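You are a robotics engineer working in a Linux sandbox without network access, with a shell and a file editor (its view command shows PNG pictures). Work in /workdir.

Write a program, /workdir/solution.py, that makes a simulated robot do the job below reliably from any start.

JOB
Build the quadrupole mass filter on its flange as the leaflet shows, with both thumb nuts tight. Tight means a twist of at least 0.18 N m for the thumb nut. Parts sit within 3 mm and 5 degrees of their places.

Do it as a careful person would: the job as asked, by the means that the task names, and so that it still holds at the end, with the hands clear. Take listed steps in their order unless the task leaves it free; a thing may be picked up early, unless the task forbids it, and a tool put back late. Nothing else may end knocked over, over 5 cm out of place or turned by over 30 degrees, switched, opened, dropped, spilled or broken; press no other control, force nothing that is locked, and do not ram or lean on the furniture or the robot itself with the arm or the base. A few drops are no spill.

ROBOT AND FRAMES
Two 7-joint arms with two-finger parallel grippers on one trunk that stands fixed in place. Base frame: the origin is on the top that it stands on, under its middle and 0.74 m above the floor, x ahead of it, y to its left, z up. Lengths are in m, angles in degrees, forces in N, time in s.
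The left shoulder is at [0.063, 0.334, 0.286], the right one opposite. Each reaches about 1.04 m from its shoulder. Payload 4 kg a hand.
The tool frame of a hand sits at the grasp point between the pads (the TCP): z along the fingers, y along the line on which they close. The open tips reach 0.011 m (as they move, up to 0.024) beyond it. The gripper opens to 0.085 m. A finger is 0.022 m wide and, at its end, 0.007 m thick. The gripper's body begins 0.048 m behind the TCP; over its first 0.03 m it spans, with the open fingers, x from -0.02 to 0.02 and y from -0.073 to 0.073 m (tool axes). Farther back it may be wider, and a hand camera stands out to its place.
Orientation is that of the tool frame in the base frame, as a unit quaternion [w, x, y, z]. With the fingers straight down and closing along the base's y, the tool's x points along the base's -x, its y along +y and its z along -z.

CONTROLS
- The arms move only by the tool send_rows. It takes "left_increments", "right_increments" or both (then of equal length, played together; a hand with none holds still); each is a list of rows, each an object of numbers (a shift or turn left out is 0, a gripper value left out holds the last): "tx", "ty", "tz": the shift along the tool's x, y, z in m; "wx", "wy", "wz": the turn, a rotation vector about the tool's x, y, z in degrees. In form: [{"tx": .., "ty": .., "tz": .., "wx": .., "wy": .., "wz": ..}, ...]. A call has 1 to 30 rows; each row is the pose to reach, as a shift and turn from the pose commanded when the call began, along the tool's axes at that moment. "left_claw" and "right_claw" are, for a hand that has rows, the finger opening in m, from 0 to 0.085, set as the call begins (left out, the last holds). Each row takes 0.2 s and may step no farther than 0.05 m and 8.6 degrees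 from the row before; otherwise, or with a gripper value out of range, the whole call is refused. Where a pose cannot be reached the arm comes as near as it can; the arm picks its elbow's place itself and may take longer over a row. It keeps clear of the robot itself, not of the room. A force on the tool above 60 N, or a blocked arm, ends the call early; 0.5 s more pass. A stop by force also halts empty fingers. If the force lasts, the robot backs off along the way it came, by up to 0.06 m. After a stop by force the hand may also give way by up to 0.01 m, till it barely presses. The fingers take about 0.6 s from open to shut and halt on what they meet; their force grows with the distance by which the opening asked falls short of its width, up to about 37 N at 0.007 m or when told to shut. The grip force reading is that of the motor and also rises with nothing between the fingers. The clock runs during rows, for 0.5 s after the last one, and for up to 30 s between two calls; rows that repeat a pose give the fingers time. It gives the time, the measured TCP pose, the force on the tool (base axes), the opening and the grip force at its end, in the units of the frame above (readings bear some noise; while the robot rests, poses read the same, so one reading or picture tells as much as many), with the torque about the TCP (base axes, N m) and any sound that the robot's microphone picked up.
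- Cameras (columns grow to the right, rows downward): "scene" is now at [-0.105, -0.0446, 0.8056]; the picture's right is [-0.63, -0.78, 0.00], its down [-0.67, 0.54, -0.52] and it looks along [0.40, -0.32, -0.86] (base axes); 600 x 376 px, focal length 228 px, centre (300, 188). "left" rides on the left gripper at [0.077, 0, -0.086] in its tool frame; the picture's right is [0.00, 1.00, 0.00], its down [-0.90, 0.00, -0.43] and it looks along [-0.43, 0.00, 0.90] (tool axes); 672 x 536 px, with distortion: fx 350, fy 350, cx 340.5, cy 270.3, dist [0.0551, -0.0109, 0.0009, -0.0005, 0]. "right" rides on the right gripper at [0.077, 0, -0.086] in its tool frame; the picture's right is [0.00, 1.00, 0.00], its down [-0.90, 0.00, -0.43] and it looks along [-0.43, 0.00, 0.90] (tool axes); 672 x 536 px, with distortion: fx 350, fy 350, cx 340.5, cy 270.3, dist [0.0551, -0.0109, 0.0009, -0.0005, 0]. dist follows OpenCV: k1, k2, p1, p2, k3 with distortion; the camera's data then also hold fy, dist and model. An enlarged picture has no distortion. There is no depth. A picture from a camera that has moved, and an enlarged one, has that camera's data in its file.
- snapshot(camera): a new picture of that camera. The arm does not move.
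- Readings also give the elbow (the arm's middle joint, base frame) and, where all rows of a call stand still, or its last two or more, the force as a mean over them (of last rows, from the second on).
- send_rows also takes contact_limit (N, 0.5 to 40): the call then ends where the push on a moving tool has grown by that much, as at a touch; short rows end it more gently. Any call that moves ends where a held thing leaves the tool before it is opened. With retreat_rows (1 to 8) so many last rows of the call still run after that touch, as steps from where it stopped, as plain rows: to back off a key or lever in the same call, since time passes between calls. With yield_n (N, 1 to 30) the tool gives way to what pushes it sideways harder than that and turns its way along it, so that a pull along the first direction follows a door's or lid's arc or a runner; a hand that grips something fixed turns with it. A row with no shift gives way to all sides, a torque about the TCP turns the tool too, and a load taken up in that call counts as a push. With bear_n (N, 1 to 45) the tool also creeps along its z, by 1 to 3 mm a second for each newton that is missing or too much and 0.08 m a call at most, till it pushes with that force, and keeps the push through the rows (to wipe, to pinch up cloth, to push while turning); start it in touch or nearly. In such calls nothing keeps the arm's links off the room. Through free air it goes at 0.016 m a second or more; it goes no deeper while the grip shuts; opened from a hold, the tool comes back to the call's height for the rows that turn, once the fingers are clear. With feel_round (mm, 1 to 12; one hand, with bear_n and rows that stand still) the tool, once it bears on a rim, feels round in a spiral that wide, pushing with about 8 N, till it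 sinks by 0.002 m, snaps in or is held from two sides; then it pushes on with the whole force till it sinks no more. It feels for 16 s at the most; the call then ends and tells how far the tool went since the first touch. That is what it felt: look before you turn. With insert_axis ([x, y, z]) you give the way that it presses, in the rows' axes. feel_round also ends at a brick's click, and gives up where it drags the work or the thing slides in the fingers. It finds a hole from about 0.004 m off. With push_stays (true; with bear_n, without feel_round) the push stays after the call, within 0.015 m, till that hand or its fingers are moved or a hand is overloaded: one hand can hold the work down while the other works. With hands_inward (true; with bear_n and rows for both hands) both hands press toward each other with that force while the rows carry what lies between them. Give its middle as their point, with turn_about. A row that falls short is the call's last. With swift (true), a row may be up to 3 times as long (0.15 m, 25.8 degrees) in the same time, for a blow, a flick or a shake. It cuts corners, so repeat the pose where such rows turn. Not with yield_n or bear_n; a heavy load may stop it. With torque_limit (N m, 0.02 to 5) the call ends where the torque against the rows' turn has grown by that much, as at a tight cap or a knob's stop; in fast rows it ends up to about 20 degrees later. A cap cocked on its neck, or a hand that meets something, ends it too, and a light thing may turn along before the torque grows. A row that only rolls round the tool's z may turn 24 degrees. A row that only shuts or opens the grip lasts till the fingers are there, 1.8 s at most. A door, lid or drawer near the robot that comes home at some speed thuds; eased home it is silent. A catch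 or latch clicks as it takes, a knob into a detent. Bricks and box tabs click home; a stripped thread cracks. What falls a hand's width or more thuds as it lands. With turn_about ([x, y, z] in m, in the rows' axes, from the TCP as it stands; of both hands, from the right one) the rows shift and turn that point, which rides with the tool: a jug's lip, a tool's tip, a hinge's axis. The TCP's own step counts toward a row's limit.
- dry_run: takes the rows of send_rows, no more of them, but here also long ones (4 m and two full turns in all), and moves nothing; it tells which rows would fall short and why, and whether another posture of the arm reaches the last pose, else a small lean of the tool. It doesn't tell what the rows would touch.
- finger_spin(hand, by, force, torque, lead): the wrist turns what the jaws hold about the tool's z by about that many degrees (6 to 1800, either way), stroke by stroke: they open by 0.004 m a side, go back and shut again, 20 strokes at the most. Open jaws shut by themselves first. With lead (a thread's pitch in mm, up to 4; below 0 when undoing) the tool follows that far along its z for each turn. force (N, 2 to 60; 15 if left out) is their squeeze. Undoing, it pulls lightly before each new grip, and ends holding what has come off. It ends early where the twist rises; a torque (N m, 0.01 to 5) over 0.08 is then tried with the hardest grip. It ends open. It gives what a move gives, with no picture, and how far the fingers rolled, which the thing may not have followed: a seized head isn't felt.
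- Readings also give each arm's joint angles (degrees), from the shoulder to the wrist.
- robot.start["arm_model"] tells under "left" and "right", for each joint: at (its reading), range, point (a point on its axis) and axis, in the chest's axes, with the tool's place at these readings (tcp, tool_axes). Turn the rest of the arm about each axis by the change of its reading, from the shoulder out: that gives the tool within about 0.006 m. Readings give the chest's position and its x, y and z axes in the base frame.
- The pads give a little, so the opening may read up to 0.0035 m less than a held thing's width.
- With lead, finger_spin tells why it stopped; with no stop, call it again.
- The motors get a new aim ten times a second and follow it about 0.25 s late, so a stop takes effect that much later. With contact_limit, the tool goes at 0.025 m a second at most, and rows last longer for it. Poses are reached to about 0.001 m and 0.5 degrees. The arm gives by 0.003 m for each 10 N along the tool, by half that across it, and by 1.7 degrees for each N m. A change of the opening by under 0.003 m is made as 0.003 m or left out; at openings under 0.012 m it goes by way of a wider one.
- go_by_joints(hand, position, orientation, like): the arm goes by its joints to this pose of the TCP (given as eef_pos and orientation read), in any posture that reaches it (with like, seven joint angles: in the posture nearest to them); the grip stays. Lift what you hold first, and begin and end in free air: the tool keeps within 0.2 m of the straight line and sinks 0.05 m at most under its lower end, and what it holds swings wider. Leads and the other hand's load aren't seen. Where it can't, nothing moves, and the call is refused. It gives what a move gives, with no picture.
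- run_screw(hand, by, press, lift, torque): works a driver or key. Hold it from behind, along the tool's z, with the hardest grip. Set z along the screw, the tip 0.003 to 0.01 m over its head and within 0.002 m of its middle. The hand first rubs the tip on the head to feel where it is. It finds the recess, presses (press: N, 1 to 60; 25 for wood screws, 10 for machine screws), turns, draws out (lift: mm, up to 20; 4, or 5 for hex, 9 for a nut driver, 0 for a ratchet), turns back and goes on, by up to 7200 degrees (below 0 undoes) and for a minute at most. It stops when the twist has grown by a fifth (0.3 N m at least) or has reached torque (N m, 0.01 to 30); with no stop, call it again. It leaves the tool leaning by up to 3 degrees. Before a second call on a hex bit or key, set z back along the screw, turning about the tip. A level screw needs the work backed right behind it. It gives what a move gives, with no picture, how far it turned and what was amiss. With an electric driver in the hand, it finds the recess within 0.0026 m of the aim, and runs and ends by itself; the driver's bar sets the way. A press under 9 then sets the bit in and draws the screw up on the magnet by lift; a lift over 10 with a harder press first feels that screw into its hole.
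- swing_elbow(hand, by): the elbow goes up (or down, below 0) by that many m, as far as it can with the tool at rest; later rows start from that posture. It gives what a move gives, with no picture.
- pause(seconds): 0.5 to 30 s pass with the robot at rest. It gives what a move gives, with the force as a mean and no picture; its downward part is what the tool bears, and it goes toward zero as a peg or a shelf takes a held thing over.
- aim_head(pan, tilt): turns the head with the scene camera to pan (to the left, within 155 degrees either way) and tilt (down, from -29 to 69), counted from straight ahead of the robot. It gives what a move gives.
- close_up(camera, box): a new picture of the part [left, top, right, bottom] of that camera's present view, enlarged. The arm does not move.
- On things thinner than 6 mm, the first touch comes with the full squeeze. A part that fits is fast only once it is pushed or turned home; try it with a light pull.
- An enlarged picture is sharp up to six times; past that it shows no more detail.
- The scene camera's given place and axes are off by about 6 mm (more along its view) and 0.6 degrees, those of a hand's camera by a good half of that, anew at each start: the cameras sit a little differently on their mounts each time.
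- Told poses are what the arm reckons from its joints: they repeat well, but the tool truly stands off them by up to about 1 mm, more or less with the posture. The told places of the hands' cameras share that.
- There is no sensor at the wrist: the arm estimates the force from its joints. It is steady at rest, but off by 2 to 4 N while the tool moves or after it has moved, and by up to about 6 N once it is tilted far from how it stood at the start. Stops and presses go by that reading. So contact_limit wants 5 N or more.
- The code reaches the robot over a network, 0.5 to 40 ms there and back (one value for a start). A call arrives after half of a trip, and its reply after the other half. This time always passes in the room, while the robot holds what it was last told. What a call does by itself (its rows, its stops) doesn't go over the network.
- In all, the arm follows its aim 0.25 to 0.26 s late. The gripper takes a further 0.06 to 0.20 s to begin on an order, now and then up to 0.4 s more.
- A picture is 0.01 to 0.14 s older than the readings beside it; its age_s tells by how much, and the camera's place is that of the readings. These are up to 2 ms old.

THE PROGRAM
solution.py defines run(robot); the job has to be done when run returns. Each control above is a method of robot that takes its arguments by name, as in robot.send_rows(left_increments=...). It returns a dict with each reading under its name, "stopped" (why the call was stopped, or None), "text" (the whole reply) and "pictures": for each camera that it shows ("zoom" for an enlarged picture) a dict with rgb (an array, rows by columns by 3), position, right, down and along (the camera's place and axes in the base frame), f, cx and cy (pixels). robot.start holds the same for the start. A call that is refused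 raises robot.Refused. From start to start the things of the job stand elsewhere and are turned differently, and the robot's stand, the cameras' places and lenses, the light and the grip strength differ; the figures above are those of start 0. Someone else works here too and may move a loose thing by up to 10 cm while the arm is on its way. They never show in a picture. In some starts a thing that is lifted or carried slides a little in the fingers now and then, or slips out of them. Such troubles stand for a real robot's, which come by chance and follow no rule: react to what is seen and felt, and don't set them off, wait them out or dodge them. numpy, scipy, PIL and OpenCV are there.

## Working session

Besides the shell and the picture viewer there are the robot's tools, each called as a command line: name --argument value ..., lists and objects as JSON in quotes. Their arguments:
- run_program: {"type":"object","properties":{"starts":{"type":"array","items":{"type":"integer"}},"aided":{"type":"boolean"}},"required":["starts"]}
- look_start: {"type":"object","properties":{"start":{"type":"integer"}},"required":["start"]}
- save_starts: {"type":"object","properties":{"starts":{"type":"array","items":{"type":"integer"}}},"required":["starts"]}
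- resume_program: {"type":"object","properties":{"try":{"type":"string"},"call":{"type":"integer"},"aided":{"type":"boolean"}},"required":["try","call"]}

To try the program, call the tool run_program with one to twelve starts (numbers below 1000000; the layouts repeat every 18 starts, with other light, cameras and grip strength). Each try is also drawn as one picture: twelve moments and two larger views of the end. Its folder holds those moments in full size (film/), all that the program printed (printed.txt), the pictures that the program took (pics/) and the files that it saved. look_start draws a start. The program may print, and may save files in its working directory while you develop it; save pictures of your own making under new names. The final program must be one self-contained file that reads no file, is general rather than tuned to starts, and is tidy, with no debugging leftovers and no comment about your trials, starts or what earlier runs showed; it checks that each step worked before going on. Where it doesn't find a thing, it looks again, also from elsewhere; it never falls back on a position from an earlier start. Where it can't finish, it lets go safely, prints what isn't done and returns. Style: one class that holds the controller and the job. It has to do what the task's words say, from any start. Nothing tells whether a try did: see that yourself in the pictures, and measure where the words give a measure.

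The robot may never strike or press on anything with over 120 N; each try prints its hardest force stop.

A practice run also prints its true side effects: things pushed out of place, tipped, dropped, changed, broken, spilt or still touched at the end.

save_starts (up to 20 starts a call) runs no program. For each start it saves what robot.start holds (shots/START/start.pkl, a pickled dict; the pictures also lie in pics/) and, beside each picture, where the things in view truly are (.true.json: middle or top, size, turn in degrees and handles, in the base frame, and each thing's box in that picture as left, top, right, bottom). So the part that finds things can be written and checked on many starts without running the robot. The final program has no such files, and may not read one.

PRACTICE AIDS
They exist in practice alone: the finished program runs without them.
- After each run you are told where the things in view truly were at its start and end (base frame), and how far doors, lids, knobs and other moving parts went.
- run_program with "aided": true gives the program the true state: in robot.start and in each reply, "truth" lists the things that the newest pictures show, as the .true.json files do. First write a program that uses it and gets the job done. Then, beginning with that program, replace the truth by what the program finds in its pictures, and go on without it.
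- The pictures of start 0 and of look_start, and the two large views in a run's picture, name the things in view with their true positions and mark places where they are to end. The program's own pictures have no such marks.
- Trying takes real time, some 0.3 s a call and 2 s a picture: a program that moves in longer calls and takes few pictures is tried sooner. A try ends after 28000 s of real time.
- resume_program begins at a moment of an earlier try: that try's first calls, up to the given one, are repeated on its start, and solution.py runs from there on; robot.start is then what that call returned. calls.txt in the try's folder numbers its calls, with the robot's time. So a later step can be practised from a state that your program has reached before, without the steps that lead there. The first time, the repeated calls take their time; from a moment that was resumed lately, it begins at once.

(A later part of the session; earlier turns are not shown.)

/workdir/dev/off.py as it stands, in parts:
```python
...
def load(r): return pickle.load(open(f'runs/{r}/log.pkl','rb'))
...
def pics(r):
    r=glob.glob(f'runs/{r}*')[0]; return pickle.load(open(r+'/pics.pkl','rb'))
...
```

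```bash
cd /workdir; cat dev/p4_hand.py dev/p5_job.py dev/tail.py
```

```text
    # ---- Taking and putting ----

    @staticmethod
    def grips(kind):
        """Ways to hold a part: a cost, and the tool's pose in the part's frame."""
        model = PARTS[kind]
        for lean, (rank, depth) in product((0, 12, -12, 24, -24, 36, -36, 48), enumerate(model.depths)):
            offsets = ({0, 4 * np.sign(lean)} if abs(lean) > 30 else [0]) if model.round else (0, 12, -12, 33, -33)
            for offset in offsets if depth > 0 or abs(lean) > 30 else ():
                axes, tip = down(0, lean), np.array([offset * MM, 0, model.height - depth])
                cost = 0.4 * rank + abs(lean) / (30 if lean > 0 else 16) + abs(offset) / 25
                yield cost, frame(tip - axes[:, 2] * fingertip(model.width), axes)

    @staticmethod
    def spins(kind):
        return [frame(axes=turn("z", degrees)) for degrees in range(0, 360, 15 if PARTS[kind].round else 180)]

    @staticmethod
    def above(tool, height):
        """The tool drawn back upward, in the plane between its fingers."""
        return shifted(tool, height * unit(UP - tool[:3, 1] * tool[2, 1]))

    def placings(self, hand, step, grip):
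        """Ways to bring a part so held to its seat, the best first: a cost, its spin, and how high it is let go."""
        model, options, others = PARTS[step.kind], [], self.obstacles()
        own = hand_solids(model.width, model.width + 7 * MM)
        lowest = (THREAD_START - 3 * MM if step.kind == "nut" else step.seat[2] + MM)
        heights = lowest + np.array([0, 2, 4, 7, 10, 13, 16, 20, 24, 28, 34, 42, 52, 65, 80, 100, 130]) * MM
        heights = np.r_[heights[heights < step.entry], step.entry + 10 * MM]
        for spin in self.spins(step.kind):
            tools = [self.flange @ frame(np.r_[step.seat[:2], height]) @ spin @ grip for height in heights]
            strain = max(self.strain(hand, tools[0]), self.strain(hand, tools[-1]))
            if strain < np.inf:
                gap = np.minimum.accumulate(gaps(tools, own, others).min(1)[::-1])[::-1]
                costs = np.where((gap > MM) & (heights <= step.latest), strain + (heights - lowest) / 0.04, np.inf)
                costs += 1.5 * np.exp(-gap / (2 * MM))
                options.append((costs.min(), spin, heights[costs.argmin()]))
        return sorted((option for option in options if option[0] < np.inf), key=lambda option: option[0])

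    def grasps(self, parts, step):
        """Ways to take one of the parts so that it can go into its seat, the best first."""
        model, queue, onward, order = PARTS[step.kind], [], {}, count()
        ends = [np.eye(4)] + [frame(model.height * UP, turn("x", 180))] * model.either_way
        for one, end, spin, (number, (cost, grip)) in product(parts, ends, self.spins(step.kind),
                                                              enumerate(self.grips(step.kind))):
            tool = one.pose @ end @ spin @ grip
            for hand in SHOULDER if tool[2, 2] < -0.55 else ():
                total = cost + self.strain(hand, tool) + 0.5 * (hand in self.parked) + 2 * abs(tool[2, 1]) - one.merit
                if total < np.inf:
                    grasp = SimpleNamespace(part=one, hand=hand, grip=end @ spin @ grip, hold=grip, opening=None)
                    heappush(queue, (total, next(order), number, grasp))
        while queue:
            cost, _, number, grasp = heappop(queue)
            if grasp.opening:
                yield grasp
                continue
            if (grasp.hand, number) not in onward:
                onward[grasp.hand, number] = (self.placings(grasp.hand, step, grasp.hold) or [[np.inf]])[0][0]
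            tools = [self.above(grasp.part.pose @ grasp.grip, height * MM) for height in (0, 7, 16, 30, 50)]
            if onward[grasp.hand, number] + self.strain(grasp.hand, tools[-1]) == np.inf:
                continue
            for play, extra in ((12 * MM, 0), (6 * MM, 0.7)):
                gap = gaps(tools, hand_solids(model.width, model.width + play), self.obstacles(grasp.part)).min(0)
                if gap.min() > 0:
                    total = cost + onward[grasp.hand, number] + extra + 1.5 * np.exp(-gap / (2 * MM)).sum()
                    heappush(queue, (total, next(order), number,
                                     SimpleNamespace(**{**vars(grasp), "opening": model.width + play})))

    def approach(self, parts, step):
        """Brings a hand over one of the parts, and gives the grasp once a close look agrees with it."""
        model = PARTS[step.kind]
        refused = []
        for _ in range(4):
            for grasp in self.grasps(parts, step):
                one, tool = grasp.part, grasp.part.pose @ grasp.grip
                if len(refused) < 40 and not any(alike(tool, other, 8 * MM) for other in refused):
                    if self.travel(grasp.hand, self.above(tool, 50 * MM), [tool], grasp.opening):
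                        break
                    refused.append(tool)
            else:
                raise RuntimeError(f"there is no way to take the {step.kind}")
            picture = self.look(grasp.hand, outline(one.kind, one.pose), 10 * MM)
            fit = self.fit_part(picture, one.kind, one.pose, 1.5, 2 if model.round else 4)
            if fit.support < 0.5:
                raise RuntimeError(f"the {step.kind} is not where it was seen")
            one.pose, parts = fit.pose, [one]
            if alike(one.pose @ grasp.grip, tool, 2.5 * MM):
                return grasp
        raise RuntimeError(f"the looks at the {step.kind} do not agree")

    def take(self, grasp):
        """Goes down to a part and shuts the fingers on it."""
        hand, one, tool = grasp.hand, grasp.part, grasp.part.pose @ grasp.grip
        self.move(hand, self.above(tool, 25 * MM))
        self.move(hand, tool, 0.005, contact_limit=8)
        if distance(self.tool(hand), tool) > 2.5 * MM:
            raise RuntimeError(f"the fingers met something on their way to the {one.kind}")
        self.move(hand, self.aim[hand], opening=0)
        self.loose = [other for other in self.loose if other is not one]
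        if abs(self.now[hand + "_gripper_width"] - PARTS[one.kind].width) > 2.5 * MM:
            self.move(hand, self.aim[hand], opening=grasp.opening)
            raise RuntimeError(f"the fingers did not shut on the {one.kind}")
        self.held = SimpleNamespace(kind=one.kind, hand=hand, pose=inv(grasp.hold))

    def let_go(self):
        hand, width = self.held.hand, PARTS[self.held.kind].width
        self.held = None
        self.move(hand, self.aim[hand], opening=width + 7 * MM)

    def carry_to_flange(self, step):
        """Takes the held part to where the camera sees the flange past it, and measures the flange."""
        hand, model = self.held.hand, PARTS[step.kind]
        face = EDGES["flange"][:, :3] * MM
        own = np.vstack([hand_solids(model.width, model.width)[:7], placed(SOLIDS[step.kind], self.held.pose)])
        for attempt in range(3):
            options = []
            for cost, spin, _ in self.placings(hand, step, inv(self.held.pose))[:3]:
                hover = self.flange @ frame(np.r_[step.seat[:2], 0.18]) @ spin @ inv(self.held.pose)
                for x, y in product(np.arange(-0.12, 0.13, 0.04), repeat=2):
                    tool = shifted(hover, (x, y, 0.02 * attempt))
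                    camera = SimpleNamespace(**{**vars(self.lenses[hand]), "pose": tool @ self.lenses[hand].pose})
                    points = carry(self.flange, face)
                    shown = np.all(np.abs(self.project(camera, points) / camera.centre - 1) < 0.9, axis=1)
                    shown &= self.in_sight(points, camera.pose[:3, 3],
                                           np.vstack([placed(own, tool), self.seated_solids(self.flange)]))
                    options.append((cost + self.strain(hand, tool) - 6 * shown.mean() + 4 * np.hypot(x, y), tool))
            options = [tool for cost, tool in sorted(options, key=lambda option: option[0])[:8] if cost < np.inf]
            if any(self.travel(hand, tool) for tool in options) and self.measure_flange(hand):
                return
        raise RuntimeError(f"the {step.kind} cannot be brought to the flange")

    def seat_pose(self, step, spin, height, aside=(0, 0)):
        """The tool's pose with the held part over its seat."""
        return self.flange @ frame(np.r_[step.seat[:2] + aside, height]) @ spin @ inv(self.held.pose)

    def held_height(self):
        """How high over the table the held part's underside is; of a plate, at the higher of its holes."""
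        pose = inv(self.flange) @ self.tool(self.held.hand) @ self.held.pose
        return pose[2, 3] + abs(pose[2, 0]) * (0 if PARTS[self.held.kind].round else 34 * MM)

    def ease_past(self, step, spin, edge, attempt):
        """Lowers the held part past an edge at some height, and tells whether it got past.

        Later attempts aim a little aside. Where the part is caught, it goes on in a small helix.
        """
        def ring(radius, phase):
            return radius * np.array([np.cos(phase), np.sin(phase)])

        hand, aside = self.held.hand, ring(min(attempt, 1.5) * 0.5 * MM, 2.4 * attempt)
        spin = spin @ frame(axes=turn("z", (0, 0, 0.6, -0.6)[attempt % 4]))
        self.move(hand, self.seat_pose(step, spin, edge + 3 * MM, aside), 3 * MM, contact_limit=10)
        below = self.seat_pose(step, spin, edge - 6 * MM, aside)
        if not self.move(hand, below, 1.5 * MM, contact_limit=6):
            heights = self.held_height() - 0.2 * MM * np.arange(14)
            self.play(hand, [self.seat_pose(step, spin, height, aside + ring(1.1 * MM, 1.1 * i))
                             for i, height in enumerate(heights)] + [self.seat_pose(step, spin, heights[-1], aside)])
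            self.move(hand, below, 1.5 * MM, contact_limit=6)
        self.check_grip(hand)
        return self.held_height() < edge - 3.5 * MM

    def enter(self, step):
        """Starts the held part onto the studs or into its hole; gives its spin and how high it is to be let go."""
        hand = self.held.hand
        for attempt in range(4):
            for _ in range(3):
                for _, spin, release in self.placings(hand, step, inv(self.held.pose))[:8]:
                    hover = self.seat_pose(step, spin, step.entry + 10 * MM)
                    if self.travel(hand, hover, [self.seat_pose(step, spin, release)]):
                        break
                else:
                    raise RuntimeError(f"the {step.kind} cannot go into its seat as it is held")
                self.check_grip(hand)
                if distance(self.seat_pose(step, spin, step.entry + 10 * MM), hover) < 2 * MM:
                    break
            if self.ease_past(step, spin, step.entry, attempt):
                return spin, release
            self.move(hand, shifted(self.aim[hand], 18 * MM * UP), 0.005)
            self.carry_to_flange(step)
        raise RuntimeError(f"the {step.kind} does not go in")

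    def lower(self, step, spin, release):
        """Slides the held part down its guide, lets it go and draws the hand clear."""
        hand = self.held.hand
        if step.entry > STUD_STEP > step.latest and self.held_height() > STUD_STEP - 3 * MM:
            any(self.ease_past(step, spin, STUD_STEP, attempt) for attempt in range(8))
        if release < self.held_height() - MM:
            self.move(hand, self.seat_pose(step, spin, release), 0.004, contact_limit=8)
        self.let_go()
        self.rise(hand)

    def rise(self, hand):
        """Draws an empty hand straight up: over the studs if it is near them, else a little."""
        place = self.aim[hand][:3, 3]
        near = norm((place - self.flange[:3, 3])[:2]) < 0.12
        self.move(hand, shifted(self.aim[hand], UP * max(0.03, near * (0.2 - place[2]))))

    def set_down(self):
        """Stands the held part on a free spot of the table."""
        hand, kind, grip = self.held.hand, self.held.kind, inv(self.held.pose)
        own = np.vstack([hand_solids(PARTS[kind].width, PARTS[kind].width + 0.02), placed(SOLIDS[kind], self.held.pose)])
        home = self.boards.get(PARTS[kind].board, self.flange)[:3, 3]
        between, others, options = (home + self.flange[:3, 3]) / 2, self.obstacles()[1:], []
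        for x, y, yaw in product(np.arange(-0.06, 0.07, 0.03), np.arange(-0.12, 0.01, 0.03), range(0, 360, 45)):
            tool = frame(between * (1, 1, 0) + (x, y, 0), turn("z", yaw)) @ grip
            room = gaps([tool], own, others).min()
            options.append((self.strain(hand, tool) + 5 * np.exp(-room / 0.008) + 5 * np.hypot(x, y), tool))
        for cost, tool in sorted(options, key=lambda option: option[0])[:12]:
            if cost < 6 and self.travel(hand, shifted(tool, 0.04 * UP), [tool]):
                break
        self.move(hand, self.aim[hand] @ frame(), 0.005)
        self.move(hand, shifted(self.aim[hand], -UP * (self.aim[hand] @ self.held.pose)[2, 3]), 0.004, contact_limit=6)
        self.astray[kind] = (self.aim[hand] @ self.held.pose)[:3, 3]
        self.let_go()

    # ---- The job ----

    def prepare(self):
        """Finds the flange and the boards, and calibrates the hands' cameras."""
        for hand in SHOULDER:
            self.park(hand)
        for pan, tilt in ((None, None), (-20, 60), (-45, 55), (0, 50)):
            if pan is not None:
                self.robot.aim_head(pan=pan, tilt=tilt)
            pictures, middle = self.overview(), np.array([0.42, -0.15, 0])
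            for board in self.leads:
                self.leads[board] = [fit.pose[:3, 3] for fit in self.spot(pictures, board, middle, 0.6, 4)[:2]]
            for fit in self.spot(pictures, "flange", middle, 0.55, 4)[:2]:
                self.flange = fit.pose
                if fit.support > 0.4 and all(self.calibrate(hand) or self.calibrate(hand) for hand in ("right", "left")):
                    return
            for hand in SHOULDER:
                self.park(hand)
        raise RuntimeError("the flange is not to be seen")

    def recover(self):
        """After a setback: puts down what is held, and draws the working hand clear."""
        if self.held:
            hand = self.held.hand
            try:
                self.rise(hand)
                self.set_down()
            except (RuntimeError, self.robot.Refused) as setback:
                print(f"Setback: {setback}.")
        for hand in SHOULDER:
            if hand not in self.parked and not self.held:
                self.rise(hand)

    def install(self, step):
        """Puts a part into its seat; each round begins with a look at how far that has come."""
        handled = False
        for attempt in range(10):
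            try:
                pose = self.inspect(step) if handled else None
                height = None if pose is None else (inv(self.flange) @ pose)[2, 3]
                if pose is None:
                    grasp = self.approach(self.locate(step.kind, attempt), step)
                    self.take(grasp)
                    handled = True
                    if not self.move(grasp.hand, shifted(self.aim[grasp.hand], 36 * MM * UP), 0.008, contact_limit=15):
                        raise RuntimeError(f"the {step.kind} does not come free")
                    self.carry_to_flange(step)
                    self.lower(step, *self.enter(step))
                elif abs(height - step.seat[2]) < 2 * MM:
                    self.seated.append(step)
                    return
                elif step.kind == "nut" and height < THREAD_START + 2 * MM:
                    self.run_down(step, height)
                else:
                    self.free(step, pose)
            except (RuntimeError, self.robot.Refused) as setback:
                print(f"Setback: {setback}.")
                self.recover()
        raise RuntimeError(f"the {step.kind} is not in its seat")

    def free(self, step, pose):
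        """Takes hold of a part that hangs above its seat, and works it down."""
        grasp = self.approach([SimpleNamespace(kind=step.kind, pose=pose, merit=0)], step)
        self.take(grasp)
        held = inv(self.flange) @ self.aim[grasp.hand] @ self.held.pose
        spin = frame(axes=turn("z", azimuth(held[:3, 0])))
        options = self.placings(grasp.hand, step, grasp.hold)
        release = min(options, key=lambda option: norm(option[1] - spin))[2]
        any(self.ease_past(step, spin, max(held[2, 3], release + 6 * MM), attempt) for attempt in range(4))
        self.lower(step, spin, release)

    def straddle(self, step, height):
        """Sets open fingers round a nut on its stud, with room to turn; gives the hand."""
        model = PARTS["nut"]
        place = carry(self.flange, np.r_[step.seat[:2], height + model.height - 10 * MM + fingertip(model.width)])
        tools = {hand: frame(place, down(azimuth(SHOULDER[hand] - place) + 60)) for hand in SHOULDER}
        for hand in sorted(tools, key=lambda hand: self.strain(hand, tools[hand]) + (hand in self.parked)):
            if self.travel(hand, shifted(tools[hand], 25 * MM * UP), [tools[hand]], model.width + 10 * MM):
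                if self.move(hand, tools[hand], 0.004, contact_limit=8):
                    return hand
                break
        raise RuntimeError("the fingers do not get round the nut")

    def run_down(self, step, height):
        """Spins a nut down its thread until it meets the lens."""
        hand = self.straddle(step, height)
        lowest = self.aim[hand][2, 3] - (height - step.seat[2]) - MM
        for _ in range(6):
            self.now = self.robot.finger_spin(hand=hand, by=720, force=15, torque=0.25, lead=1.0)
            self.aim[hand] = self.tool(hand)
            if "twist" in (self.now["stopped"] or "") or self.aim[hand][2, 3] < lowest:
                break
        self.rise(hand)
        self.unwind(hand)

    def tighten(self, step):
        """Turns a seated nut on until it bears well over the twist that is asked for."""
        for _ in range(4):
            try:
                self.inspect(step)
                hand = self.straddle(step, step.seat[2])
                self.move(hand, self.aim[hand], opening=0)
                slack = self.robot.pause(seconds=0.5)[hand + "_wrist_torque"][2]
                twist = 0.0
                for _ in range(30):
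                    self.move(hand, self.aim[hand] @ frame(axes=turn("z", np.clip(40 * (0.45 - twist), 3, 6))))
                    twist = self.now[hand + "_wrist_torque"][2] - slack
                    if twist > 0.38:
                        break
                self.move(hand, self.aim[hand], opening=PARTS["nut"].width + 10 * MM)
                self.rise(hand)
                self.unwind(hand)
                if twist > 0.3:
                    return
            except (RuntimeError, self.robot.Refused) as setback:
                print(f"Setback: {setback}.")
                self.recover()
        raise RuntimeError("a thumb nut is not tight")

    def build(self):
        try:
            self.prepare()
            for step in LEAFLET:
                self.install(step)
            for step in LEAFLET[-2:]:
                self.tighten(step)
            print("The mass filter is built, and both thumb nuts are tight.")
        except (RuntimeError, self.robot.Refused) as failure:
            missing = [step.kind for step in LEAFLET[len(self.seated):]] + ["tightening the nuts"]
            print(f"Not finished: {failure}. Still to do: {', '.join(missing)}.")
            self.recover()
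        for hand in SHOULDER:
            with suppress(RuntimeError, self.robot.Refused):
                self.park(hand)


def run(robot):
    Builder(robot).build()


# ---- DEV HOOKS ----
import time as _t, pickle as _p, traceback as _tb
np.set_printoptions(precision=1, suppress=True, linewidth=200)
_LOG = open("dev.txt", "w"); _N = [0]; _PICS = []
_NAME = {'entrance lens':'entrance lens','white pole collar':'white collar','pink pole collar':'pink collar','exit lens':'exit lens','pole rod':'rod','long sleeve':'sleeve','short spacer':'spacer','thumb nut':'nut'}
def _d(T): return 'None' if T is None else '%s y%.1f t%.1f' % (T[:3, 3] * 1e3, azimuth(T[:3, 0]), angle(T[:3, 2], UP))
def _say(s, *a): print('%6.1f #%d' % (s.now['time'], _N[0]), *a, file=_LOG, flush=True)
def _err(s, kind, T):
    c = carry(T, UP * PARTS[kind].height / 2 + UP * .002 * (kind == 'exit lens')); tr = [t for t in getattr(s, 'truth', []) if _NAME.get(t['name']) == kind]
    if not tr: return ''
    t = min(tr, key=lambda t: norm(c - t['centre'])); return 'ERR %s tt%s' % ((c - t['centre']) * 1e3, t.get('tilt'))
def _hook(name, after):
    f = getattr(Builder, name)
    def g(s, *a, **k):
        t = _t.process_time()
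        try: r = f(s, *a, **k)
        except Exception as e:
            if not getattr(e, 'told', 0): _say(s, 'RAISE in', name, repr(e)); e.told = 1
            raise
        m = after(s, r, *a, **k)
        if m: _say(s, name, m, '(%.1fs)' % (_t.process_time() - t))
        return r
    setattr(Builder, name, g)
def _look(s, r, hand, *a, **k):
    r.number = len(_PICS); _PICS.append(dict(jpg=cv2.imencode('.jpg', np.ascontiguousarray(r.rgb[..., ::-1]), [1, 93])[1], pose=r.pose, f=r.f, centre=r.centre, margin=cv2.imencode('.png', (r.margin > 0).astype('u1'))[1], tool=s.tool(hand), hand=hand, fits=[], time=s.now['time'], call=_N[0], truth=getattr(s, 'truth', None),
        state=dict(flange=s.flange, boards=dict(s.boards), seated=len(s.seated), astray=dict(s.astray), held=s.held and SimpleNamespace(**vars(s.held)), loose=[SimpleNamespace(**vars(o)) for o in s.loose], mounts=dict(s.mounts), lenses={h: dict(pose=l.pose, f=l.f, centre=l.centre) for h, l in s.lenses.items()})))
    s.last = []
def _fit(s, r, picture, edges, *a, **k):
    if hasattr(picture, 'number'): _PICS[picture.number]['fits'].append((s.project(picture, s.visible_edges(edges, r.pose, picture.pose[:3, 3])[0]).astype('f2'), r.support, r.pose)); s.last.append(r.support)
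def _sup(s): return 'pic%d sup %s' % (len(_PICS) - 1, ' '.join('%.2f' % v for v in getattr(s, 'last', [])[-6:]))
_hook('look', _look); _hook('fit', _fit)
_hook('play', lambda s, r, h, poses, *a, **k: None if r else 'MISS %s %s off %s F %s J %s' % (h, (s.now['stopped'] or '')[:50], (s.tool(h)[:3, 3] - poses[-1][:3, 3]) * 1e3, s.now[h + '_ft_force'], s.now[h + '_joint angles']))
_hook('in_reach', lambda s, r, h, stops: None if r else 'NO %s %s' % (h, _d(stops[-1])))
_hook('solve_mount', lambda s, r, *a: None) if 0 else None
_hook('calibrate', lambda s, r, h: '%s %s mount %s %s flange %s' % (h, r, s.mounts[h][:3, 3] * 1e3, np.degrees(rotation_vector(s.mounts[h][:3, :3])), _d(s.flange)))
_hook('prepare', lambda s, r: str({k: [(v * 1e3).astype(int).tolist() for v in l] for k, l in s.leads.items()}))
_hook('survey', lambda s, r, place, *a: 'pic%d at %s boards %s: ' % (len(_PICS) - 1, place * 1e3, [k[0] for k in s.boards]) + '; '.join('%s %s t%.0f m%.2f' % (o.kind[:4], (o.pose[:3, 3] * 1e3).astype(int), angle(o.pose[:3, 2], UP), o.merit) for o in r))
_hook('approach', lambda s, g, *a: '%s %s %s lean %.0f hold %s open %.0f %s %s' % (g.hand, g.part.kind, _d(g.part.pose), angle(g.hold[:3, 2], -UP) * np.sign(-g.hold[0, 2] + 1e-9), carry(g.hold, UP * fingertip(PARTS[g.part.kind].width)) * 1e3, g.opening * 1e3, _sup(s), _err(s, g.part.kind, g.part.pose)))
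_hook('take', lambda s, r, g: 'w %.1f' % (s.now[g.hand + '_gripper_width'] * 1e3))
_hook('measure_flange', lambda s, r, h: '%s %s %s' % (r, _d(s.flange), _sup(s)))
_hook('check_grip', lambda s, r, h: '%s in flange %s %s' % (_sup(s), _d(inv(s.flange) @ s.tool(h) @ s.held.pose), _err(s, s.held.kind, s.tool(h) @ s.held.pose)))
_hook('enter', lambda s, r, st: 'spin %.0f release %.1f' % (azimuth(r[0][:3, 0]), r[1] * 1e3))
_lg = Builder.let_go
def _let(s): _say(s, 'let_go at %.1f F %s' % (s.held_height() * 1e3, s.now[s.held.hand + '_ft_force'])); _lg(s)
Builder.let_go = _let
_hook('inspect', lambda s, r, st: '%s %s %s %s' % (st.kind, _d(None if r is None else inv(s.flange) @ r), _sup(s), '' if r is None else _err(s, st.kind, r)))
for _n in ('install', 'free', 'run_down', 'tighten'): _hook(_n, lambda s, r, st, *a: 'DONE ' + st.kind)
for _n in ('set_down', 'recover', 'carry_to_flange', 'locate', 'travel', 'park'): _hook(_n, lambda s, r, *a, **k: None)
class _Spy:
    def __init__(s, r): s.r = r; s.start = r.start; s.Refused = r.Refused
    def __getattr__(s, n):
        def g(**k):
            r = getattr(s.r, n)(**k); _N[0] += 1
            if 'truth' in r and n == 'close_up': s.b.truth = r['truth']
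            if n == 'finger_spin': _say(s.b, 'spin', r['stopped'], r[k['hand'] + '_eef_pos'], r[k['hand'] + '_wrist_torque'])
            if r.get('sound') or 'thud' in r.get('text', '') or 'crack' in r.get('text', ''): _say(s.b, 'SOUND', [l for l in r['text'].split('\n') if 'thud' in l or 'sound' in l or 'crack' in l])
            if len(s.b.seated) == 14 and n in ('send_rows', 'pause'): _say(s.b, ' tq', r['left_wrist_torque'][2], r['right_wrist_torque'][2], r['left_gripper_width'], r['right_gripper_width'])
            return r
        return g
def run(robot):
    spy = _Spy(robot); b = spy.b = Builder(spy)
    try: b.build()
    except Exception: _tb.print_exc(file=_LOG); print(_tb.format_exc()[-600:])
    finally: _p.dump(_PICS, open('pics.pkl', 'wb')); _say(b, 'END cpu %.0f' % _t.process_time()); _LOG.close()
```

```bash
cd /workdir; ls runs | tail -20; ls runs/020_start0; cat runs/020_start0/printed.txt | head; grep -n -A70 "DONE nut" runs/020_start0/dev.txt | tail -110 | cut -c1-200; cat dev/off.py; df -h . | tail -1
```

```text
009_start16
010_start16
011_start16
012_start16
013_start16
014_start16
015_start16
018_start10
018_start11
018_start13
018_start14
018_start17
018_start6
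019_start4
020_start0
020_start1
020_start13
020_start16
020_start5
020_start6
calls.txt
dev.txt
film
film.png
pics.pkl
printed.txt
solution.py
The mass filter is built, and both thumb nuts are tight.
158: 732.6 #433 run_down DONE nut (0.1s)
159- 734.8 #436 measure_flange True [ 379.6 -189.3    0.3] y-0.0 t0.0 pic111 sup 0.80 (0.2s)
160- 734.8 #437 inspect nut [-34.   -0.1 136.9] y-0.0 t0.1 pic112 sup 0.83 ERR [-0.4  0.7  0.7] tt0 (0.3s)
161: 734.8 #437 install DONE nut (3.4s)
162- 737.7 #440 survey pic113 at [ 653.6 -188.5   30. ] boards ['l', 'p']: nut [ 673 -228   10] t1 m0.82 (1.2s)
163- 741.1 #443 approach right nut [ 674.4 -227.8   11. ] y-0.0 t2.0 lean 0 hold [0. 0. 5.] open 37 pic114 sup 0.68 ERR [0.6 1.4 2.5] tt0 (0.3s)
164- 745.2 #446 take w 25.2 (0.0s)
165- 750.5 #450 measure_flange True [ 379.4 -189.6    0.4] y-0.0 t0.0 pic115 sup 0.90 (0.2s)
166- 751.9 #453 check_grip pic116 sup 0.53 0.79 0.81 in flange [ 33.2  -0.5 159. ] y-165.0 t2.1 ERR [-0.6 -0.3 -0.1] tt2 (0.3s)
167- 753.6 #456 check_grip pic117 sup 0.81 0.83 in flange [ 34.2   0.5 162.9] y-149.8 t0.2 ERR [-0.4 -0.2 -0.2] tt0 (0.2s)
168- 757.3 #459 check_grip pic118 sup 0.82 0.84 in flange [ 33.7  -0.  147. ] y-149.8 t0.5 ERR [-1.   0.3 -0.2] tt1 (0.2s)
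169- 757.3 #459 enter spin -150 release 140.3 (0.7s)
170- 758.7 #460 let_go at 142.5 F [-2.3, 1.4, 7.6]
171- 764.3 #465 measure_flange True [ 379.7 -189.6    0.2] y-0.0 t0.0 pic119 sup 0.80 (0.1s)
172- 764.3 #466 inspect nut [ 34.    0.2 142.3] y0.0 t0.0 pic120 sup 0.48 0.70 ERR [-0.3  0.6 -0.1] tt0 (0.4s)
173- 771.1 #470 spin None [0.4138, -0.1897, 0.1686] [-0.22, -0.08, 0.11]
174- 820.9 #471 spin None [0.4132, -0.1891, 0.1664] [-0.22, 0.02, -0.01]
175- 880.6 #472 spin the twist at the wrist rose to the torque asked for [0.4137, -0.1901, 0.1648] [-0.26, -0.18, 0.13]
176: 950.9 #473 run_down DONE nut (0.1s)
177- 953.3 #476 measure_flange True [ 380.  -189.8    0.3] y-0.2 t0.0 pic121 sup 0.83 (0.1s)
178- 953.3 #477 inspect nut [ 34.2  -0.1 137.2] y-0.0 t0.0 pic122 sup 0.77 ERR [0.3 0.1 1. ] tt0 (0.3s)
179: 953.3 #477 install DONE nut (3.5s)
180- 953.3 #479  tq 0.01 0.0 0.0473 0.0364
181- 954.6 #480 measure_flange True [ 379.9 -189.6    0.3] y-0.1 t0.0 pic123 sup 0.88 (0.1s)
182- 954.6 #481 inspect nut [-34.   -0.  136.9] y0.0 t0.0 pic124 sup 0.88 ERR [-0.1  0.5  0.7] tt0 (0.3s)
183- 954.6 #483  tq 0.01 -0.07 0.0473 0.0364
184- 959.3 #484  tq 0.02 0.11 0.0473 0.0364
185- 961.4 #485  tq 0.03 0.18 0.0473 0.0252
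186- 962.4 #486  tq 0.02 0.17 0.0473 0.0252
187- 962.4 #487  tq 0.01 0.06 0.0473 0.0252
188- 964.3 #488  tq 0.01 0.18 0.0473 0.0252
189- 965.3 #489  tq 0.02 0.4 0.0473 0.0252
190- 966.4 #490  tq 0.01 0.21 0.0473 0.0252
191- 967.4 #491  tq 0.0 0.21 0.0473 0.0248
192- 968.3 #492  tq 0.01 0.18 0.0473 0.0244
193- 969.2 #493  tq 0.01 0.16 0.0473 0.024
194- 970.1 #494  tq 0.01 0.27 0.0473 0.0244
195- 971.1 #495  tq 0.03 0.16 0.0473 0.0244
196- 972.0 #496  tq 0.03 0.39 0.0473 0.0244
197- 973.0 #497  tq 0.02 0.52 0.0473 0.0244
198- 973.9 #498  tq 0.02 0.33 0.0473 0.0248
199- 974.8 #499  tq 0.01 0.44 0.0473 0.0252
200- 975.8 #500  tq 0.03 0.58 0.0473 0.0252
201- 976.7 #501  tq 0.01 0.2 0.0473 0.0352
202- 977.6 #502  tq 0.01 0.0 0.0473 0.0352
203: 978.8 #502 tighten DONE nut (0.3s)
204- 978.8 #504  tq 0.04 -0.01 0.0473 0.0352
205- 981.0 #505 measure_flange True [ 379.9 -189.9    0.2] y-0.7 t0.0 pic125 sup 0.89 (0.1s)
206- 981.0 #506 inspect nut [ 34.2  -0.1 136.9] y-0.0 t0.0 pic126 sup 0.77 ERR [ 0.1 -0.4  0.6] tt0 (0.3s)
207- 981.0 #508  tq 0.02 0.08 0.0473 0.0352
208- 985.5 #509  tq 0.01 -0.01 0.0473 0.0352
209- 987.6 #510  tq 0.01 -0.02 0.0473 0.0252
210- 988.5 #511  tq 0.02 -0.03 0.0473 0.0252
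211- 988.5 #512  tq 0.04 0.22 0.0473 0.0252
212- 990.5 #513  tq 0.01 0.21 0.0473 0.0252
213- 991.4 #514  tq 0.02 0.29 0.0473 0.0252
214- 992.4 #515  tq 0.01 0.33 0.0473 0.0252
215- 993.3 #516  tq -0.01 0.09 0.0473 0.0252
216- 994.2 #517  tq 0.01 0.15 0.0473 0.0248
217- 995.2 #518  tq 0.01 0.25 0.0473 0.024
218- 996.1 #519  tq 0.01 0.45 0.0473 0.0244
219- 997.0 #520  tq 0.01 0.0 0.0473 0.0352
220- 998.0 #521  tq 0.01 0.07 0.0473 0.0352
221: 999.1 #521 tighten DONE nut (0.3s)
222- 999.1 #522  tq 0.01 0.04 0.0473 0.0352
223-1000.2 #523  tq 0.03 0.01 0.0473 0.0352
224-1002.8 #523 END cpu 72
import pickle,time,sys,os
os.chdir('/workdir')
import glob
src=''.join(open(f).read() for f in sorted(glob.glob('dev/p[0-9]_*.py')))
exec(compile(src,'src','exec'))
B=object.__new__(Builder); B.dice=np.random.default_rng(0)
np.set_printoptions(precision=2,suppress=True,linewidth=200)
def load(r): return pickle.load(open(f'runs/{r}/log.pkl','rb'))
def draw(pic,items,scale=1):
    im=np.ascontiguousarray(cv2.resize(pic.rgb,None,fx=scale,fy=scale,interpolation=cv2.INTER_CUBIC)[...,::-1])
    for e,T in items:
        P,_=B.visible_edges(e,T,pic.pose[:3,3])
        for u in (B.project(pic,P)+0.5)*scale-0.5: cv2.circle(im,tuple((u*16).astype(int).tolist()),16,(0,0,255),-1,cv2.LINE_AA,4)
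    return im
def sheet(ims,cols,w,name='view/a.png'):
    h=int(w*max(i.shape[0]/i.shape[1] for i in ims)); out=np.zeros((h*((len(ims)+cols-1)//cols),w*cols,3),np.uint8)
    for k,i in enumerate(ims):
        j=cv2.resize(i,(w,int(i.shape[0]*w/i.shape[1])),interpolation=cv2.INTER_AREA); out[k//cols*h:k//cols*h+j.shape[0],k%cols*w:k%cols*w+w]=j
    cv2.imwrite(name,out)
def desc(T): return '%s yaw %.1f tilt %.1f'%(T[:3,3]*1e3,azimuth(T[:3,0]),angle(T[:3,2],UP))
FL=np.vstack([EDGES['flange'],EDGES['studs']])
def calib(log,hand,x,verbose=True):
    sight=[]; ims=[]
    for e in log:
        if e[0]!='F' or e[1]!=hand: continue
        pic=B.prepared(e[3]); c=B.search([pic],EDGES['flange'],np.eye(4),.016,np.array([x,-.19]),.1,.001,range(-22,23,3),1)
        f=B.fit(pic,FL,c[0],(1.5,1.5,4),(.7,.7,1.5)); f=B.fit(pic,FL,f.pose,(1.5,1.5,4),(.7,.7,1.5)); sight.append((pic.pose,inv(pic.pose)@f.pose)); ims.append(draw(pic,[(FL,f.pose)]))
        if verbose: print('%.2f'%f.support,end=' ')
    m,F,err=B.solve_mount(sight,frame((x,-.19,0)))
    if verbose: print(hand,m[:3,3]*1e3,Rotation.from_matrix(m[:3,:3]).as_rotvec(degrees=True),desc(F),'err %.1f'%err)
    return m,F,ims
def profile(items,fn,vals,reach=0.00015):
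    """support of an edge group fn(v) for each value v over (pic,pose) items"""
    out=[]
    for v in vals:
        e=fn(*v) if isinstance(v,tuple) else fn(v); sc=[]
        for pic,T in items:
            s=B.edge_offsets(pic,np.vstack([e,e]),T,reach)
            if s is not None: sc.append(np.mean(s.merit*np.exp(-.5*(s.offset/max(0.0001,.5*s.pixel))**2)))
        out.append(np.mean(sc) if sc else 0)
    return np.array(out)
def peaks(name,items,fn,*ranges,n=3):
    vals=list(product(*ranges)); sc=profile(items,fn,vals).reshape([len(r) for r in ranges])
    from scipy.ndimage import maximum_filter
    idx=np.argwhere(sc==maximum_filter(sc,3)); idx=sorted(map(tuple,idx),key=lambda i:-sc[i])[:n]
    print(name,[([round(float(r[j]),2) for r,j in zip(ranges,i)],round(float(sc[i]),2)) for i in idx])
A=np.arange
NAME={'entrance lens':'entrance lens','white pole collar':'white collar','pink pole collar':'pink collar','exit lens':'exit lens','pole rod':'rod','long sleeve':'sleeve','short spacer':'spacer','thumb nut':'nut'}
HT={'entrance lens':3,'white collar':16,'pink collar':12,'exit lens':3,'rod':100,'sleeve':64,'spacer':15,'nut':15}
def truths(s):
    import json; d={}
    for f in glob.glob(f'shots/{s%18}/pics/*.true.json'):
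        for t in json.load(open(f))['things']:
            if t['name'] in NAME: d[NAME[t['name']],tuple(t['centre'])]=t
    return d
def pics(r):
    r=glob.glob(f'runs/{r}*')[0]; return pickle.load(open(r+'/pics.pkl','rb'))
def reload(p):
    rgb=cv2.imdecode(p['jpg'],1)[...,::-1].copy(); a=p['pose']
    pic=B.prepared(dict(rgb=rgb,right=a[:3,0],down=a[:3,1],along=a[:3,2],position=a[:3,3],f=p['f'],cx=p['centre'][0]+.5,cy=p['centre'][1]+.5))
    pic.margin=cv2.distanceTransform(cv2.imdecode(p['margin'],0),cv2.DIST_L2,3)
    st=p['state']; B.flange,B.boards,B.seated,B.astray,B.held,B.loose,B.mounts=st['flange'],dict(st['boards']),LEAFLET[:st['seated']],dict(st['astray']),st['held'],st['loose'],st['mounts']
    B.lenses={h:SimpleNamespace(**l) for h,l in st['lenses'].items()}
    return pic
def shown(p,n,dots=True):
    im=cv2.imdecode(p['jpg'],1); f=p['fits']
    if dots:
        for k,(uv,s,_) in enumerate(f):
            if len(f)>4 and s<0.42: continue
            for u in uv.astype(float): cv2.circle(im,tuple((u*16).astype(int).tolist()),14,(0,0,255) if s>.5 else (0,200,0),-1,cv2.LINE_AA,4)
    cv2.putText(im,str(n),(5,25),0,.9,(255,0,255),2); return im
/dev/vda        252G  2.2G   79G   3% /
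```

```bash
cd /workdir; python3 - <<'E'
import pickle
P=pickle.load(open('runs/020_start0/pics.pkl','rb'))
for n in (120,121,122,123,124,125,126):
    print(n,P[n]['time'],[t for t in P[n]['truth'] if 'nut' in t['name']])
E
tail -50 runs/020_start0/calls.txt | cut -c1-250; cat dev/layouts.py | head -30
```

```text
120 764.3 [{'name': 'thumb nut', 'centre': [0.346, -0.19, 0.144], 'size': [0.025, 0.024, 0.015], 'yaw': 35.0, 'tilt': 0, 'foot_top_z': [0.137, 0.152]}, {'name': 'thumb nut', 'centre': [0.414, -0.19, 0.15], 'size': [0.025, 0.024, 0.015], 'yaw': -21.0, 'tilt': 0, 'foot_top_z': [0.143, 0.158]}]
121 953.3 [{'name': 'thumb nut', 'centre': [0.346, -0.19, 0.144], 'size': [0.025, 0.024, 0.015], 'yaw': 35.0, 'tilt': 0, 'foot_top_z': [0.137, 0.152]}, {'name': 'thumb nut', 'centre': [0.414, -0.19, 0.144], 'size': [0.025, 0.024, 0.015], 'yaw': -46.0, 'tilt': 0, 'foot_top_z': [0.137, 0.152]}]
122 953.3 [{'name': 'thumb nut', 'centre': [0.346, -0.19, 0.144], 'size': [0.025, 0.024, 0.015], 'yaw': 35.0, 'tilt': 0, 'foot_top_z': [0.137, 0.152]}, {'name': 'thumb nut', 'centre': [0.414, -0.19, 0.144], 'size': [0.025, 0.024, 0.015], 'yaw': -46.0, 'tilt': 0, 'foot_top_z': [0.137, 0.152]}]
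123 954.6 [{'name': 'thumb nut', 'centre': [0.346, -0.19, 0.144], 'size': [0.025, 0.024, 0.015], 'yaw': 35.0, 'tilt': 0, 'foot_top_z': [0.137, 0.152]}, {'name': 'thumb nut', 'centre': [0.414, -0.19, 0.144], 'size': [0.025, 0.024, 0.015], 'yaw': -46.0, 'tilt': 0, 'foot_top_z': [0.137, 0.152]}]
124 954.6 [{'name': 'thumb nut', 'centre': [0.346, -0.19, 0.144], 'size': [0.025, 0.024, 0.015], 'yaw': 35.0, 'tilt': 0, 'foot_top_z': [0.137, 0.152]}, {'name': 'thumb nut', 'centre': [0.414, -0.19, 0.144], 'size': [0.025, 0.024, 0.015], 'yaw': -46.0, 'tilt': 0, 'foot_top_z': [0.137, 0.152]}]
125 981.0 [{'name': 'thumb nut', 'centre': [0.346, -0.19, 0.144], 'size': [0.025, 0.024, 0.015], 'yaw': -14.0, 'tilt': 0, 'foot_top_z': [0.137, 0.152]}, {'name': 'thumb nut', 'centre': [0.414, -0.19, 0.144], 'size': [0.025, 0.024, 0.015], 'yaw': -47.0, 'tilt': 0, 'foot_top_z': [0.137, 0.152]}]
126 981.0 [{'name': 'thumb nut', 'centre': [0.346, -0.19, 0.144], 'size': [0.025, 0.024, 0.015], 'yaw': -14.0, 'tilt': 0, 'foot_top_z': [0.137, 0.152]}, {'name': 'thumb nut', 'centre': [0.414, -0.19, 0.144], 'size': [0.025, 0.024, 0.015], 'yaw': -47.0, 'tilt': 0, 'foot_top_z': [0.137, 0.152]}]
474 951.0 s dry_run
475 953.3 s send_rows
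476 953.3 s close_up
477 953.5 s close_up
478 953.7 s dry_run
479 954.6 s send_rows
480 954.6 s close_up
481 954.8 s close_up
482 954.9 s dry_run
483 959.3 s send_rows
484 961.4 s send_rows
485 962.4 s send_rows
486 963.4 s pause
487 964.3 s send_rows
488 965.3 s send_rows
489 966.4 s send_rows
490 967.4 s send_rows
491 968.3 s send_rows
492 969.2 s send_rows
493 970.1 s send_rows
494 971.1 s send_rows
495 972.0 s send_rows
496 973.0 s send_rows
497 973.9 s send_rows
498 974.8 s send_rows
499 975.8 s send_rows
500 976.7 s send_rows
501 977.6 s send_rows
502 978.8 s send_rows
503 978.8 s dry_run
504 981.0 s send_rows
505 981.0 s close_up
506 981.2 s close_up
507 981.3 s dry_run
508 985.5 s send_rows
509 987.6 s send_rows
510 988.5 s send_rows
511 989.6 s pause
512 990.5 s send_rows
513 991.4 s send_rows
514 992.4 s send_rows
515 993.3 s send_rows
516 994.2 s send_rows
517 995.2 s send_rows
518 996.1 s send_rows
519 997.0 s send_rows
520 998.0 s send_rows
521 999.1 s send_rows
522 1000.2 s send_rows
523 1002.8 s send_rows
import json,glob,sys
for s in range(18):
    d={}
    for f in sorted(glob.glob(f'shots/{s}/pics/*.true.json')):
        for t in json.load(open(f))['things']:
            d[(t['name'],tuple(t['centre']))]=t
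    print('start',s)
    out=[]
    for (n,c),t in sorted(d.items()):
        if n in('entrance lens','exit lens','white pole collar','pink pole collar','pole board','short spacer','thumb nut','lens board','long sleeve'):
            out.append('%s(%d,%d,%d y%d t%d)'%({'entrance lens':'ENT','exit lens':'EXIT','white pole collar':'W','pink pole collar':'P','pole board':'PB','short spacer':'sp','thumb nut':'nut','lens board':'LB','long sleeve':'sl'}[n],*[round(x*1000) for x in c],t['yaw'],t['tilt']))
    print('  ',' '.join(out))
```

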